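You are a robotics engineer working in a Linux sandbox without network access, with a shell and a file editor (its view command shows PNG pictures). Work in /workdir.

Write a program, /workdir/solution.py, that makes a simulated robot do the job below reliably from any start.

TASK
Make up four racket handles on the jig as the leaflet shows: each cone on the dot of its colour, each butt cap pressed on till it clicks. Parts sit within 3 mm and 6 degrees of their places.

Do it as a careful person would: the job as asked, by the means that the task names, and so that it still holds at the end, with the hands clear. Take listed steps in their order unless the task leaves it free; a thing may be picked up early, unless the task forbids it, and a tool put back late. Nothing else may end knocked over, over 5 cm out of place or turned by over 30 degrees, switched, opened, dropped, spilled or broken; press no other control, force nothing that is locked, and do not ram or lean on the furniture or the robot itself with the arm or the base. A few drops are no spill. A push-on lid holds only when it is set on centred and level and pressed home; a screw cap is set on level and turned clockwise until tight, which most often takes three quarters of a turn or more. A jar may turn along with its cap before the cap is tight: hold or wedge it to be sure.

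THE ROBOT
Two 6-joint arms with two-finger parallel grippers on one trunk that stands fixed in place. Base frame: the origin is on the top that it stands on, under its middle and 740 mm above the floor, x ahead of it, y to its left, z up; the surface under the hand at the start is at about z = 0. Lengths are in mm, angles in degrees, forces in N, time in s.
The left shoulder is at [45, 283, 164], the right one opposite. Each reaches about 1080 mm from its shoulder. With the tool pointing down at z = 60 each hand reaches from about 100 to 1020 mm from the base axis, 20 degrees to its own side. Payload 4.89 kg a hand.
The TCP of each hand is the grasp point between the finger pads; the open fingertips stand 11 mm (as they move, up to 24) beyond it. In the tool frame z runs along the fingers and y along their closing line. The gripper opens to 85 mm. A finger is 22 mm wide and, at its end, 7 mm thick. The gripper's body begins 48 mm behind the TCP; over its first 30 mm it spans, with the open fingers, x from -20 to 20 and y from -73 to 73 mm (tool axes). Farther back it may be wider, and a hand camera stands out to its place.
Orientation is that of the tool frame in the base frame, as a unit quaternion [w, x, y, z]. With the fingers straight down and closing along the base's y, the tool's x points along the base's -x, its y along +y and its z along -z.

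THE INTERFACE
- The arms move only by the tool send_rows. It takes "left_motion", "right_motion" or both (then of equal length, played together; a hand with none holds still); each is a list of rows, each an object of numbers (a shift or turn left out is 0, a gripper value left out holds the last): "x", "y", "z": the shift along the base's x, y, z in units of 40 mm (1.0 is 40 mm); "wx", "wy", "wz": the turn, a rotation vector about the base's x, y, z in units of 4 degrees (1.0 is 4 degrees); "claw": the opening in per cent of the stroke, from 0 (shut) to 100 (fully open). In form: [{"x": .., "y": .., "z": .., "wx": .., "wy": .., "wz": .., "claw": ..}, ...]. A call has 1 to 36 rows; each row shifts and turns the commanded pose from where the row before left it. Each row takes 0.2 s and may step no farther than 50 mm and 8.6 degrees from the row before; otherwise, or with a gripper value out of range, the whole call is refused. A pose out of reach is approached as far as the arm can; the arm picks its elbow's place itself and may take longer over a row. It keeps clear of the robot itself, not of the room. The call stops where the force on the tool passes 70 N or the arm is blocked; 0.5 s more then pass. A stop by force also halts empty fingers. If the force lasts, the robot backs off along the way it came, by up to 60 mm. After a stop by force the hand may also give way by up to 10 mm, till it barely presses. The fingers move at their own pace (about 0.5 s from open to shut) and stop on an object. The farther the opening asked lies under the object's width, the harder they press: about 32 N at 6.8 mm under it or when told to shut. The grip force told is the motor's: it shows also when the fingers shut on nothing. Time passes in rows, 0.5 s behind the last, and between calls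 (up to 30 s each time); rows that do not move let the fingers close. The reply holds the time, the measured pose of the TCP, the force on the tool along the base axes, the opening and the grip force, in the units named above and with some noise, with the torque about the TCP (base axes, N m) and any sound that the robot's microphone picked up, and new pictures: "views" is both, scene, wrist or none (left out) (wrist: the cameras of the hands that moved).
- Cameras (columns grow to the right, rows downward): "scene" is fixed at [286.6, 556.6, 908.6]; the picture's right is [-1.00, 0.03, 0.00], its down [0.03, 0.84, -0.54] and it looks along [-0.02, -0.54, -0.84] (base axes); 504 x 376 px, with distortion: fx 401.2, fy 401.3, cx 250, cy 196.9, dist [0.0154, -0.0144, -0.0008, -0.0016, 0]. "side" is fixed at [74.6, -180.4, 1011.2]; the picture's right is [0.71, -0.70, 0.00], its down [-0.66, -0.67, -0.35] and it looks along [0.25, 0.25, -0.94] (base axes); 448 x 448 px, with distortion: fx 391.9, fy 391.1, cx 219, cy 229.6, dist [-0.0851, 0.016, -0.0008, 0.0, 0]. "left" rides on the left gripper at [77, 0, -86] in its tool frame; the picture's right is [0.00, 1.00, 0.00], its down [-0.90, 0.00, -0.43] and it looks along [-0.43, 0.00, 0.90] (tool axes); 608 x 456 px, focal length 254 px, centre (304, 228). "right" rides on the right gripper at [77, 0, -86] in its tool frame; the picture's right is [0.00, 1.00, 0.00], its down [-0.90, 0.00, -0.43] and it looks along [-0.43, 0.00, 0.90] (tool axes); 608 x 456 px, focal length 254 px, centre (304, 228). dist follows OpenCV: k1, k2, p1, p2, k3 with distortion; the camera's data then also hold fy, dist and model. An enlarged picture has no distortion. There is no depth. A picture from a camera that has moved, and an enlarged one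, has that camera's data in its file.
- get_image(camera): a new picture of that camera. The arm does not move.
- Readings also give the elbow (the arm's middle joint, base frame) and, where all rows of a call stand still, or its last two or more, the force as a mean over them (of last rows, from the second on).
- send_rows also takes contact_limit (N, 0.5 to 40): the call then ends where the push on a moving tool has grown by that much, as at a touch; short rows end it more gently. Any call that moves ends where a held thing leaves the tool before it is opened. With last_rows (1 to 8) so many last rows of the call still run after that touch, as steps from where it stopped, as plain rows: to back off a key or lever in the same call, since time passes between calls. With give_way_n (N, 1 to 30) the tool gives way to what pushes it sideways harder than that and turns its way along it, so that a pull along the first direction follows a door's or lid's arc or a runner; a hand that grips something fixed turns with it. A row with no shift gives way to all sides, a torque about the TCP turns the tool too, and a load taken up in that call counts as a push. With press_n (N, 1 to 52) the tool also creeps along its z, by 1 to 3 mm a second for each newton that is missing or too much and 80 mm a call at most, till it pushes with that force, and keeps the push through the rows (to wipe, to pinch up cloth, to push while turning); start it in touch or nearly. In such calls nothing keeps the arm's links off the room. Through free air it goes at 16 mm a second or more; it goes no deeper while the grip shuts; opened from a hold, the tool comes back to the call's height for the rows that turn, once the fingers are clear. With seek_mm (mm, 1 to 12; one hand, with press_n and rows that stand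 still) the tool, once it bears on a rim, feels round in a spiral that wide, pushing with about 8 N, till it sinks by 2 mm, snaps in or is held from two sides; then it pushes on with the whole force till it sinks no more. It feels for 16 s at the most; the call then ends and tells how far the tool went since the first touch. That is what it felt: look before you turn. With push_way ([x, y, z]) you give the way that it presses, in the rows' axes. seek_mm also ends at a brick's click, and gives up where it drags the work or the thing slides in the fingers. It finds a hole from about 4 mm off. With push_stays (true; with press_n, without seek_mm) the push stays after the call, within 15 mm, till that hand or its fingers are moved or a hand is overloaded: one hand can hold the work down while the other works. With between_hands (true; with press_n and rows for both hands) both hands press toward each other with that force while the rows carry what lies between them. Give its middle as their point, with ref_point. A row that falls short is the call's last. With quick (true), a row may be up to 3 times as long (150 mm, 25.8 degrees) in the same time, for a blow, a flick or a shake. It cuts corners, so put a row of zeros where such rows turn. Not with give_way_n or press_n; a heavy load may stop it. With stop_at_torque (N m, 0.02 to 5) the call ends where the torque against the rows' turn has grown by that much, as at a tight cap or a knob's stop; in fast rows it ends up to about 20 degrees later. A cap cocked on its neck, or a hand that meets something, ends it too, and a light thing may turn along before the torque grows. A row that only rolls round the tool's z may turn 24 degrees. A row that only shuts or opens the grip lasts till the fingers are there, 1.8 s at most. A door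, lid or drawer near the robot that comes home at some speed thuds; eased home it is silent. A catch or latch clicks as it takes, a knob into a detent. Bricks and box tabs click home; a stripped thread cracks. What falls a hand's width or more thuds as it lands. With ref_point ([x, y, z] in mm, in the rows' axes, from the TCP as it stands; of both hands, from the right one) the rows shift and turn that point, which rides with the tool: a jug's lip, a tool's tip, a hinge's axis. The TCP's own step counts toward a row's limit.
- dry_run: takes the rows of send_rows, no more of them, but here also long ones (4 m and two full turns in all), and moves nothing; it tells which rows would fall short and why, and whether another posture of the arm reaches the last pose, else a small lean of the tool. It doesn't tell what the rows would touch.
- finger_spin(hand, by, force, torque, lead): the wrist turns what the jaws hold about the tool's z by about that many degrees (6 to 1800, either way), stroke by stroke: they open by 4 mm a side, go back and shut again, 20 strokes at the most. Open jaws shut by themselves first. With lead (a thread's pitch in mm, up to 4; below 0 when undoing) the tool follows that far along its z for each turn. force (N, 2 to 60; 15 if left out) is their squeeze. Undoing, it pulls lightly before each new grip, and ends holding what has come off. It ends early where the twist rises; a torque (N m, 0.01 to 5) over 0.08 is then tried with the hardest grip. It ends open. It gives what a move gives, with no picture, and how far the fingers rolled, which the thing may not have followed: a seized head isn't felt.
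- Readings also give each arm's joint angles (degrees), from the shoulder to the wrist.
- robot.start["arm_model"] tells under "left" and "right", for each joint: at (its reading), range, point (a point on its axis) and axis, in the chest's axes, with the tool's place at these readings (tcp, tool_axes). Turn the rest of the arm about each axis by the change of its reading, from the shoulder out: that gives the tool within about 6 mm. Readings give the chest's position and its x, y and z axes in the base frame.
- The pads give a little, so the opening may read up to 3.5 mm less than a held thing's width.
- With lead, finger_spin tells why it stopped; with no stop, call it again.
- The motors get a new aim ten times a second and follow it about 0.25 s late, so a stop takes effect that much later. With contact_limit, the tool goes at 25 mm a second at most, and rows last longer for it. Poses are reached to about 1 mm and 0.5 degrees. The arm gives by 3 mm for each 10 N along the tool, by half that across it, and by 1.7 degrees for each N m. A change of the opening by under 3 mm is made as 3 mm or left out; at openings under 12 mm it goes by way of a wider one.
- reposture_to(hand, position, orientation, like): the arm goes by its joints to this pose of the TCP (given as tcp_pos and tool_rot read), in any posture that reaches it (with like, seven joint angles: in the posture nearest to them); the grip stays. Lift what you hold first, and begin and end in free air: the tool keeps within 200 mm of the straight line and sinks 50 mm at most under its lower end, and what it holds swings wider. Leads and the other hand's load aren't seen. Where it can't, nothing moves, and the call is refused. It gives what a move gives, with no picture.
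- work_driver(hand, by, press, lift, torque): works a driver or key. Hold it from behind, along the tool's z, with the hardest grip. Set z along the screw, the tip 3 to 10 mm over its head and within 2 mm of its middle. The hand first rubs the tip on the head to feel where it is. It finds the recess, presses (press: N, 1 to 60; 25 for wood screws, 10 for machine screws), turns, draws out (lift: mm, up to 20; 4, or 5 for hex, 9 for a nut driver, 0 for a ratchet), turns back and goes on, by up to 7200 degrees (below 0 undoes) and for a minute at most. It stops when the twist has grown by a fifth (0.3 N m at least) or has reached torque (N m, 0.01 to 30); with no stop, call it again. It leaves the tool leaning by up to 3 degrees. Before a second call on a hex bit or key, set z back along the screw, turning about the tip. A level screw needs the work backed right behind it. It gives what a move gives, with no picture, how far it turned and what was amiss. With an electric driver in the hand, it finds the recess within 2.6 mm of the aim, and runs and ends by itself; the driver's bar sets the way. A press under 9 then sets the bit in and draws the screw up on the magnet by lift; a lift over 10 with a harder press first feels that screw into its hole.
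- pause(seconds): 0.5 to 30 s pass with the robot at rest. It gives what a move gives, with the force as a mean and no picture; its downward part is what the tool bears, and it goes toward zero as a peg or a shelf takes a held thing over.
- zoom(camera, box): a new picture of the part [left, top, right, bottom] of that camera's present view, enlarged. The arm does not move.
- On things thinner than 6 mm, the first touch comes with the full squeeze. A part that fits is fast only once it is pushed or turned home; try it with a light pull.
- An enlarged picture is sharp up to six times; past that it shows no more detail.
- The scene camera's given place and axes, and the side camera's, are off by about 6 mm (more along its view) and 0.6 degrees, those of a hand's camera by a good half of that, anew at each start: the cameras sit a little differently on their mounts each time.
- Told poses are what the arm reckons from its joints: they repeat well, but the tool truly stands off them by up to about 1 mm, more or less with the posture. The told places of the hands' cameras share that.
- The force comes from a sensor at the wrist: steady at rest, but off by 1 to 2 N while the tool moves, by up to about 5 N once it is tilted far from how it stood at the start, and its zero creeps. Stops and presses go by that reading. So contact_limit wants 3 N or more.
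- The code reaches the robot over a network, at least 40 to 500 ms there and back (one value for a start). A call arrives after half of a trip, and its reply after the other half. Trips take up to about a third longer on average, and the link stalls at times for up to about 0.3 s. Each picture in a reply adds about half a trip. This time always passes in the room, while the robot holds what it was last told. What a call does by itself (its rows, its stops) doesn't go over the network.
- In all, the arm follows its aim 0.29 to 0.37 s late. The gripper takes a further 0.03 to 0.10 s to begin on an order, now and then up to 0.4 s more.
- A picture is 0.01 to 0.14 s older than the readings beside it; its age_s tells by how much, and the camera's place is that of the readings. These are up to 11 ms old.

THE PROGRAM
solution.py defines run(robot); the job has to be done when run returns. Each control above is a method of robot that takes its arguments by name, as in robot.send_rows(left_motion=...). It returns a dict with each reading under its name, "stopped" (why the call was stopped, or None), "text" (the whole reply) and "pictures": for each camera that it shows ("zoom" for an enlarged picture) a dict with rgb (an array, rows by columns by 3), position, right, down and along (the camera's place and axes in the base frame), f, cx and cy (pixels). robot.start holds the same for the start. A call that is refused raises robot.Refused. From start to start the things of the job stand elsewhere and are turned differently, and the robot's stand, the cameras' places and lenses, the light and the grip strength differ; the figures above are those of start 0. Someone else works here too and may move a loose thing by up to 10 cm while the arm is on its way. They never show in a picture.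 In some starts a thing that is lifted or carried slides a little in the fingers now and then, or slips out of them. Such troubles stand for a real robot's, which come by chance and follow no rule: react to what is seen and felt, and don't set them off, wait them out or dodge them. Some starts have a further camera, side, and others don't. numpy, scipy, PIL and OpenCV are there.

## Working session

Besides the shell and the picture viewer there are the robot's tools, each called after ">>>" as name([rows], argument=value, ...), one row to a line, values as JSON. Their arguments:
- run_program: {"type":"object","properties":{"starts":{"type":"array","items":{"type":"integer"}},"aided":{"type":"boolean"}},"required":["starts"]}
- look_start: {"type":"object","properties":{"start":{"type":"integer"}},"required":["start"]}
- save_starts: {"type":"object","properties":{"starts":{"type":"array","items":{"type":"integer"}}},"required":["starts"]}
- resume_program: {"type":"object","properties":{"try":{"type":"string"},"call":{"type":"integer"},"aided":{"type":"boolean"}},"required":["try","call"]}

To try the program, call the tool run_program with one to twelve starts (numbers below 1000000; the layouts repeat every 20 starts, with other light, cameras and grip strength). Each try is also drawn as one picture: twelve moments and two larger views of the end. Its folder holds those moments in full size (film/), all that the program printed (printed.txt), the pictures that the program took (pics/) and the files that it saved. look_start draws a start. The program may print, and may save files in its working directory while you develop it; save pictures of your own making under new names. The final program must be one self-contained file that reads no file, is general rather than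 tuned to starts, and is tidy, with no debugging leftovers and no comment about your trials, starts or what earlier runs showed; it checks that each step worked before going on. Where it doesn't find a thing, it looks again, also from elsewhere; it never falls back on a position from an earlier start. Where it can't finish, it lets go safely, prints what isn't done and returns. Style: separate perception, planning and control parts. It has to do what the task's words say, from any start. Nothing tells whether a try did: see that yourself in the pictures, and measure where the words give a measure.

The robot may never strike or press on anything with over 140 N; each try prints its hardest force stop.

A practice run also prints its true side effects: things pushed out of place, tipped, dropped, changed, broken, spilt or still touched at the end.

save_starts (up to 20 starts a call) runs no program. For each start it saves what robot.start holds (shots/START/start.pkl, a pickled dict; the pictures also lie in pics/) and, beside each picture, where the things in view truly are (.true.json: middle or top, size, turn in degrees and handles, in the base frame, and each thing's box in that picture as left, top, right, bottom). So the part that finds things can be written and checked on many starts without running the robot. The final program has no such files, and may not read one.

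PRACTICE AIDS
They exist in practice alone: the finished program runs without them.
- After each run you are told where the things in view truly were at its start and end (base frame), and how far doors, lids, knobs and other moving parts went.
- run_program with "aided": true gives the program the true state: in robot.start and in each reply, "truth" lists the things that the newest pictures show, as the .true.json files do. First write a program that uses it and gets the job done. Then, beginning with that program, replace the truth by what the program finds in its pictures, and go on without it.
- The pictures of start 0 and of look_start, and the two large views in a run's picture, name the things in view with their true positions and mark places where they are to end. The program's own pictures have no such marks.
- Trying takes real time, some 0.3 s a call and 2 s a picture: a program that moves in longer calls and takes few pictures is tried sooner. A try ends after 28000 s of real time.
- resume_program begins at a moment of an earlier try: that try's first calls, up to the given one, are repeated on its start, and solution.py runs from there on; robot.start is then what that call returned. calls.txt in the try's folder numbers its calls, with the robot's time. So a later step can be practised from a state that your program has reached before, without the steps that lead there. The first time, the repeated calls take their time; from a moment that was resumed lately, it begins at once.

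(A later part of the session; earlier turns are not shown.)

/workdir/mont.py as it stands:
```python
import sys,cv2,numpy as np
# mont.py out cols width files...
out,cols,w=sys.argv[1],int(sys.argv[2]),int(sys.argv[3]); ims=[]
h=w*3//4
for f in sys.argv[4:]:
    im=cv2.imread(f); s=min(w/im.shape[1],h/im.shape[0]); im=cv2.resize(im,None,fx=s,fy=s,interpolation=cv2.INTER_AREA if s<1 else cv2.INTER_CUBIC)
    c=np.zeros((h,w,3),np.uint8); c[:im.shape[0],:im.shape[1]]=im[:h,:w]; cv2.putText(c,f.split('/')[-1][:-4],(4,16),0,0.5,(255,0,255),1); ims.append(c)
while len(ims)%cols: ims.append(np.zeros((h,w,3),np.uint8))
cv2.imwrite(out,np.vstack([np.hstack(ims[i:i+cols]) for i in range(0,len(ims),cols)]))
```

View /workdir/runs/029_start96/film.png

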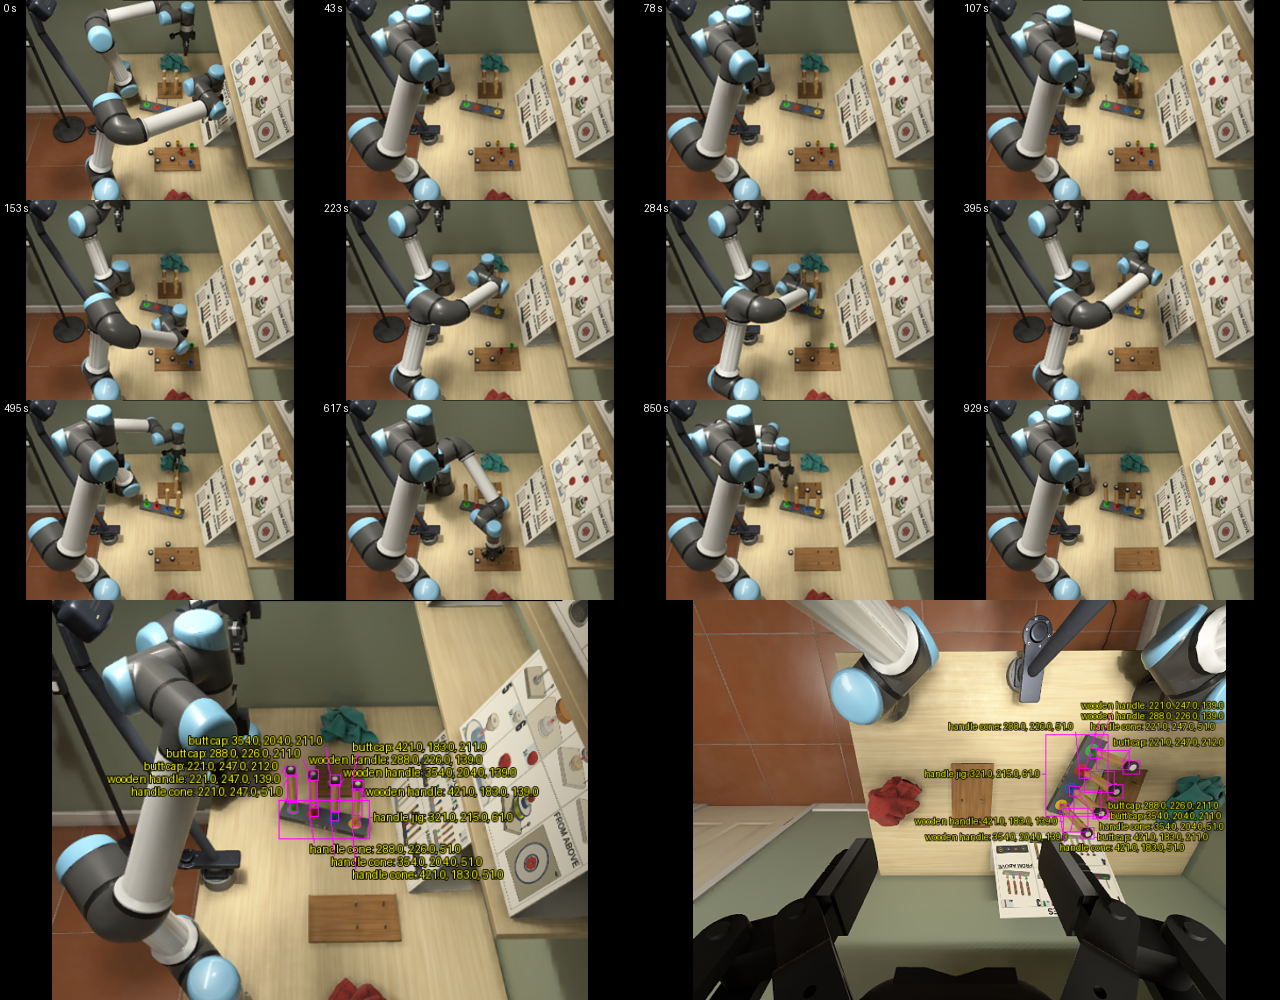

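```bash
cd /workdir && cat runs/029_start89/pics/481_zoom.json | head -c 600; echo; cat > dev/ends.py <<'EOF'
import glob,json,cv2,numpy as np
J={89:(160,121,170),90:(282,54,-123),91:(206,122,-13),92:(147,156,173),93:(167,168,5),94:(167,50,-109),95:(318,-114,26),96:(321,215,-18),97:(210,175,-90),98:(160,-25,-90)}
out=[]
for s,(x,y,a) in J.items():
    d=np.array([np.cos(np.radians(a)),np.sin(np.radians(a)),0]); best=None
    for f in sorted(glob.glob(f'runs/029_start{s}/pics/*_zoom.json'),key=lambda f:int(f.split('/')[-1].split('_')[0]))[-6:]:
        c=json.load(open(f)); im=cv2.imread(f[:-4]+'png')
        R=np.array([c['right'],c['down'],c['along']]); p=np.array(c['position'])
        P=np.array([np.array([x,y,z])+k*d for k in (-140,140) for z in (0,225)]); q=(P-p)@R.T
        u=q[:,:2]/q[:,2:]*c['f']+(c['cx'],c['cy']); lo,hi=u.min(0)-35,u.max(0)+35
        inside=(u.min(0)>0).all() and (u.max(0)<im.shape[1::-1]).all()
        side=abs(np.cross(d,np.array([x,y,0])-p*(1,1,0))[2])
        sc=inside*1000+side
        if best is None or sc>best[0]: best=(sc,im[max(int(lo[1]),0):int(hi[1]),max(int(lo[0]),0):int(hi[0])])
    cv2.imwrite(f'v/e{s}.png',best[1])
EOF
python dev/ends.py && python mont.py v/a.png 4 480 v/e89.png v/e9[0-8].png
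```

```text
{"position": [50.7, 188.4, 765.2], "right": [0.0019, 1.0, 0.0007], "down": [0.9033, -0.0019, 0.429], "along": [0.4291, -0.0002, -0.9033], "f": 536.9, "cx": 16.9, "cy": 325.1, "age_s": 0.07}
```

View /workdir/v/a.png

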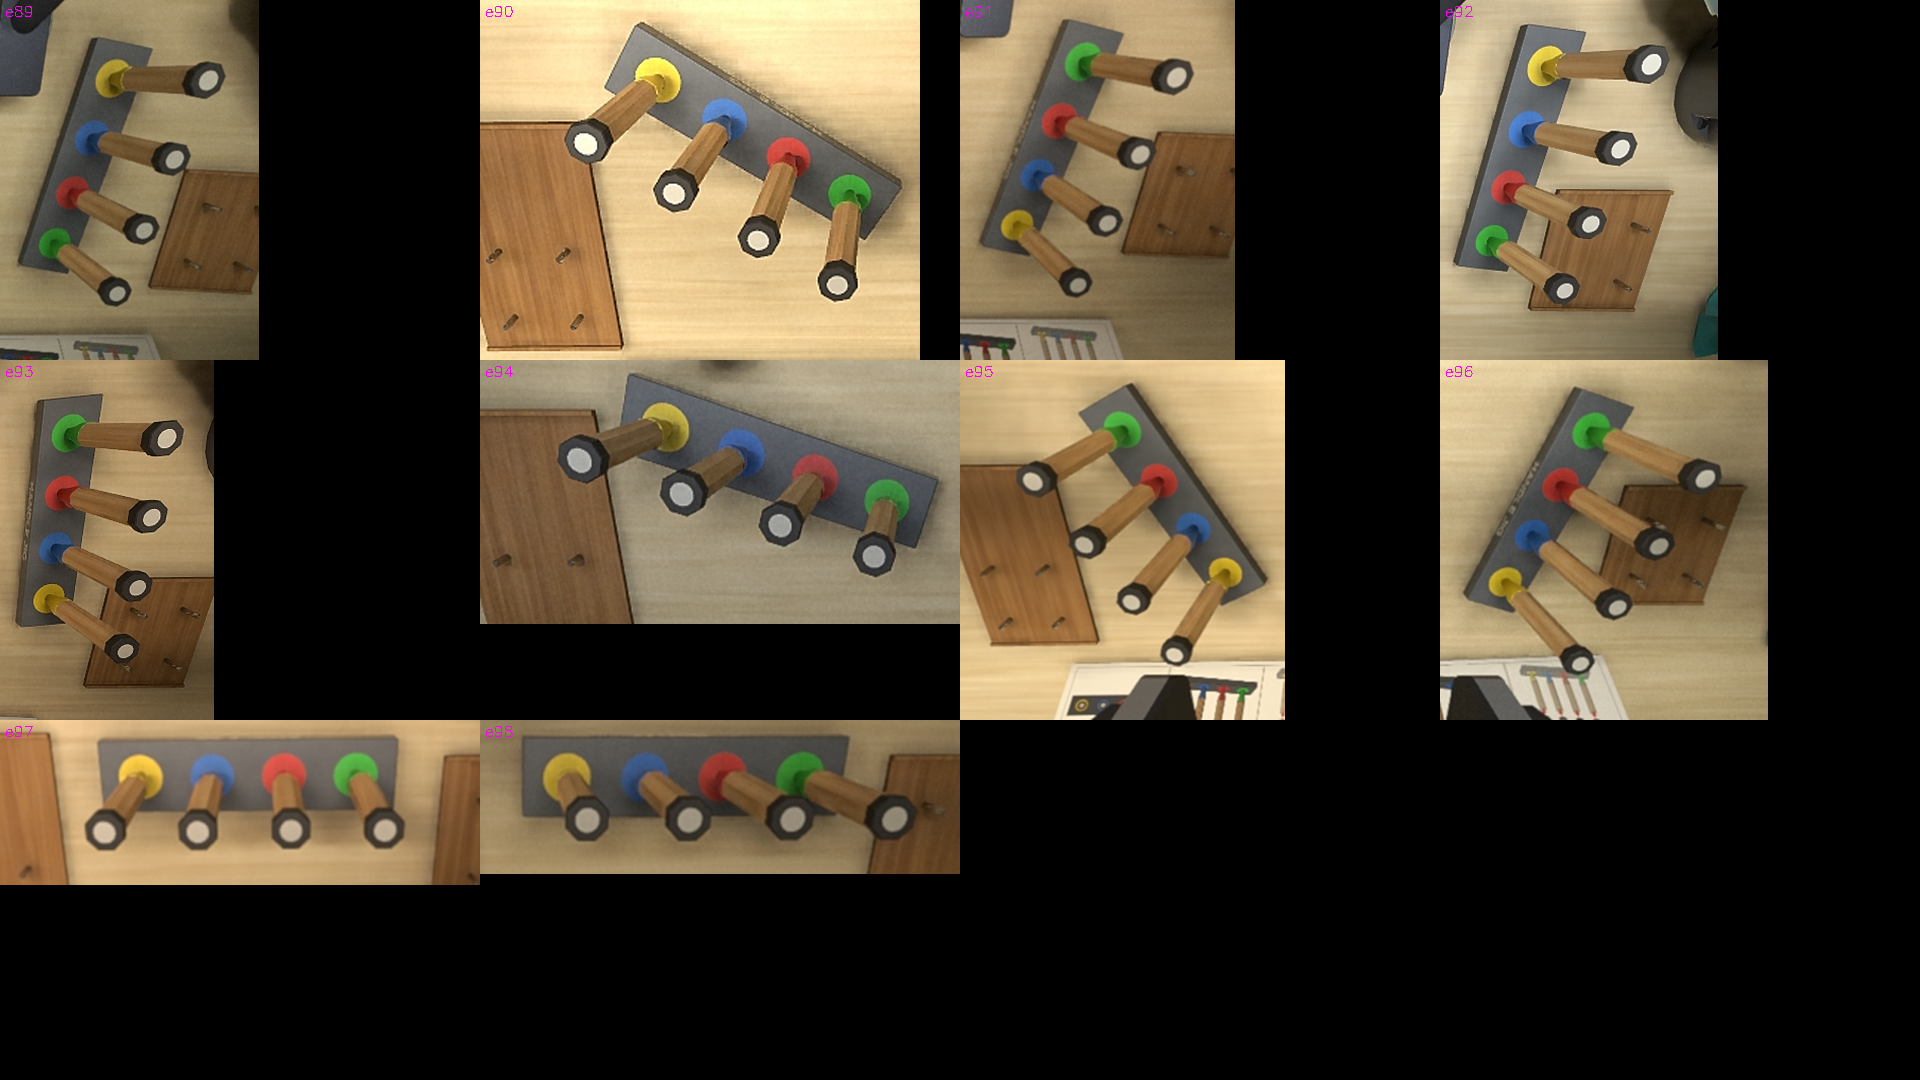

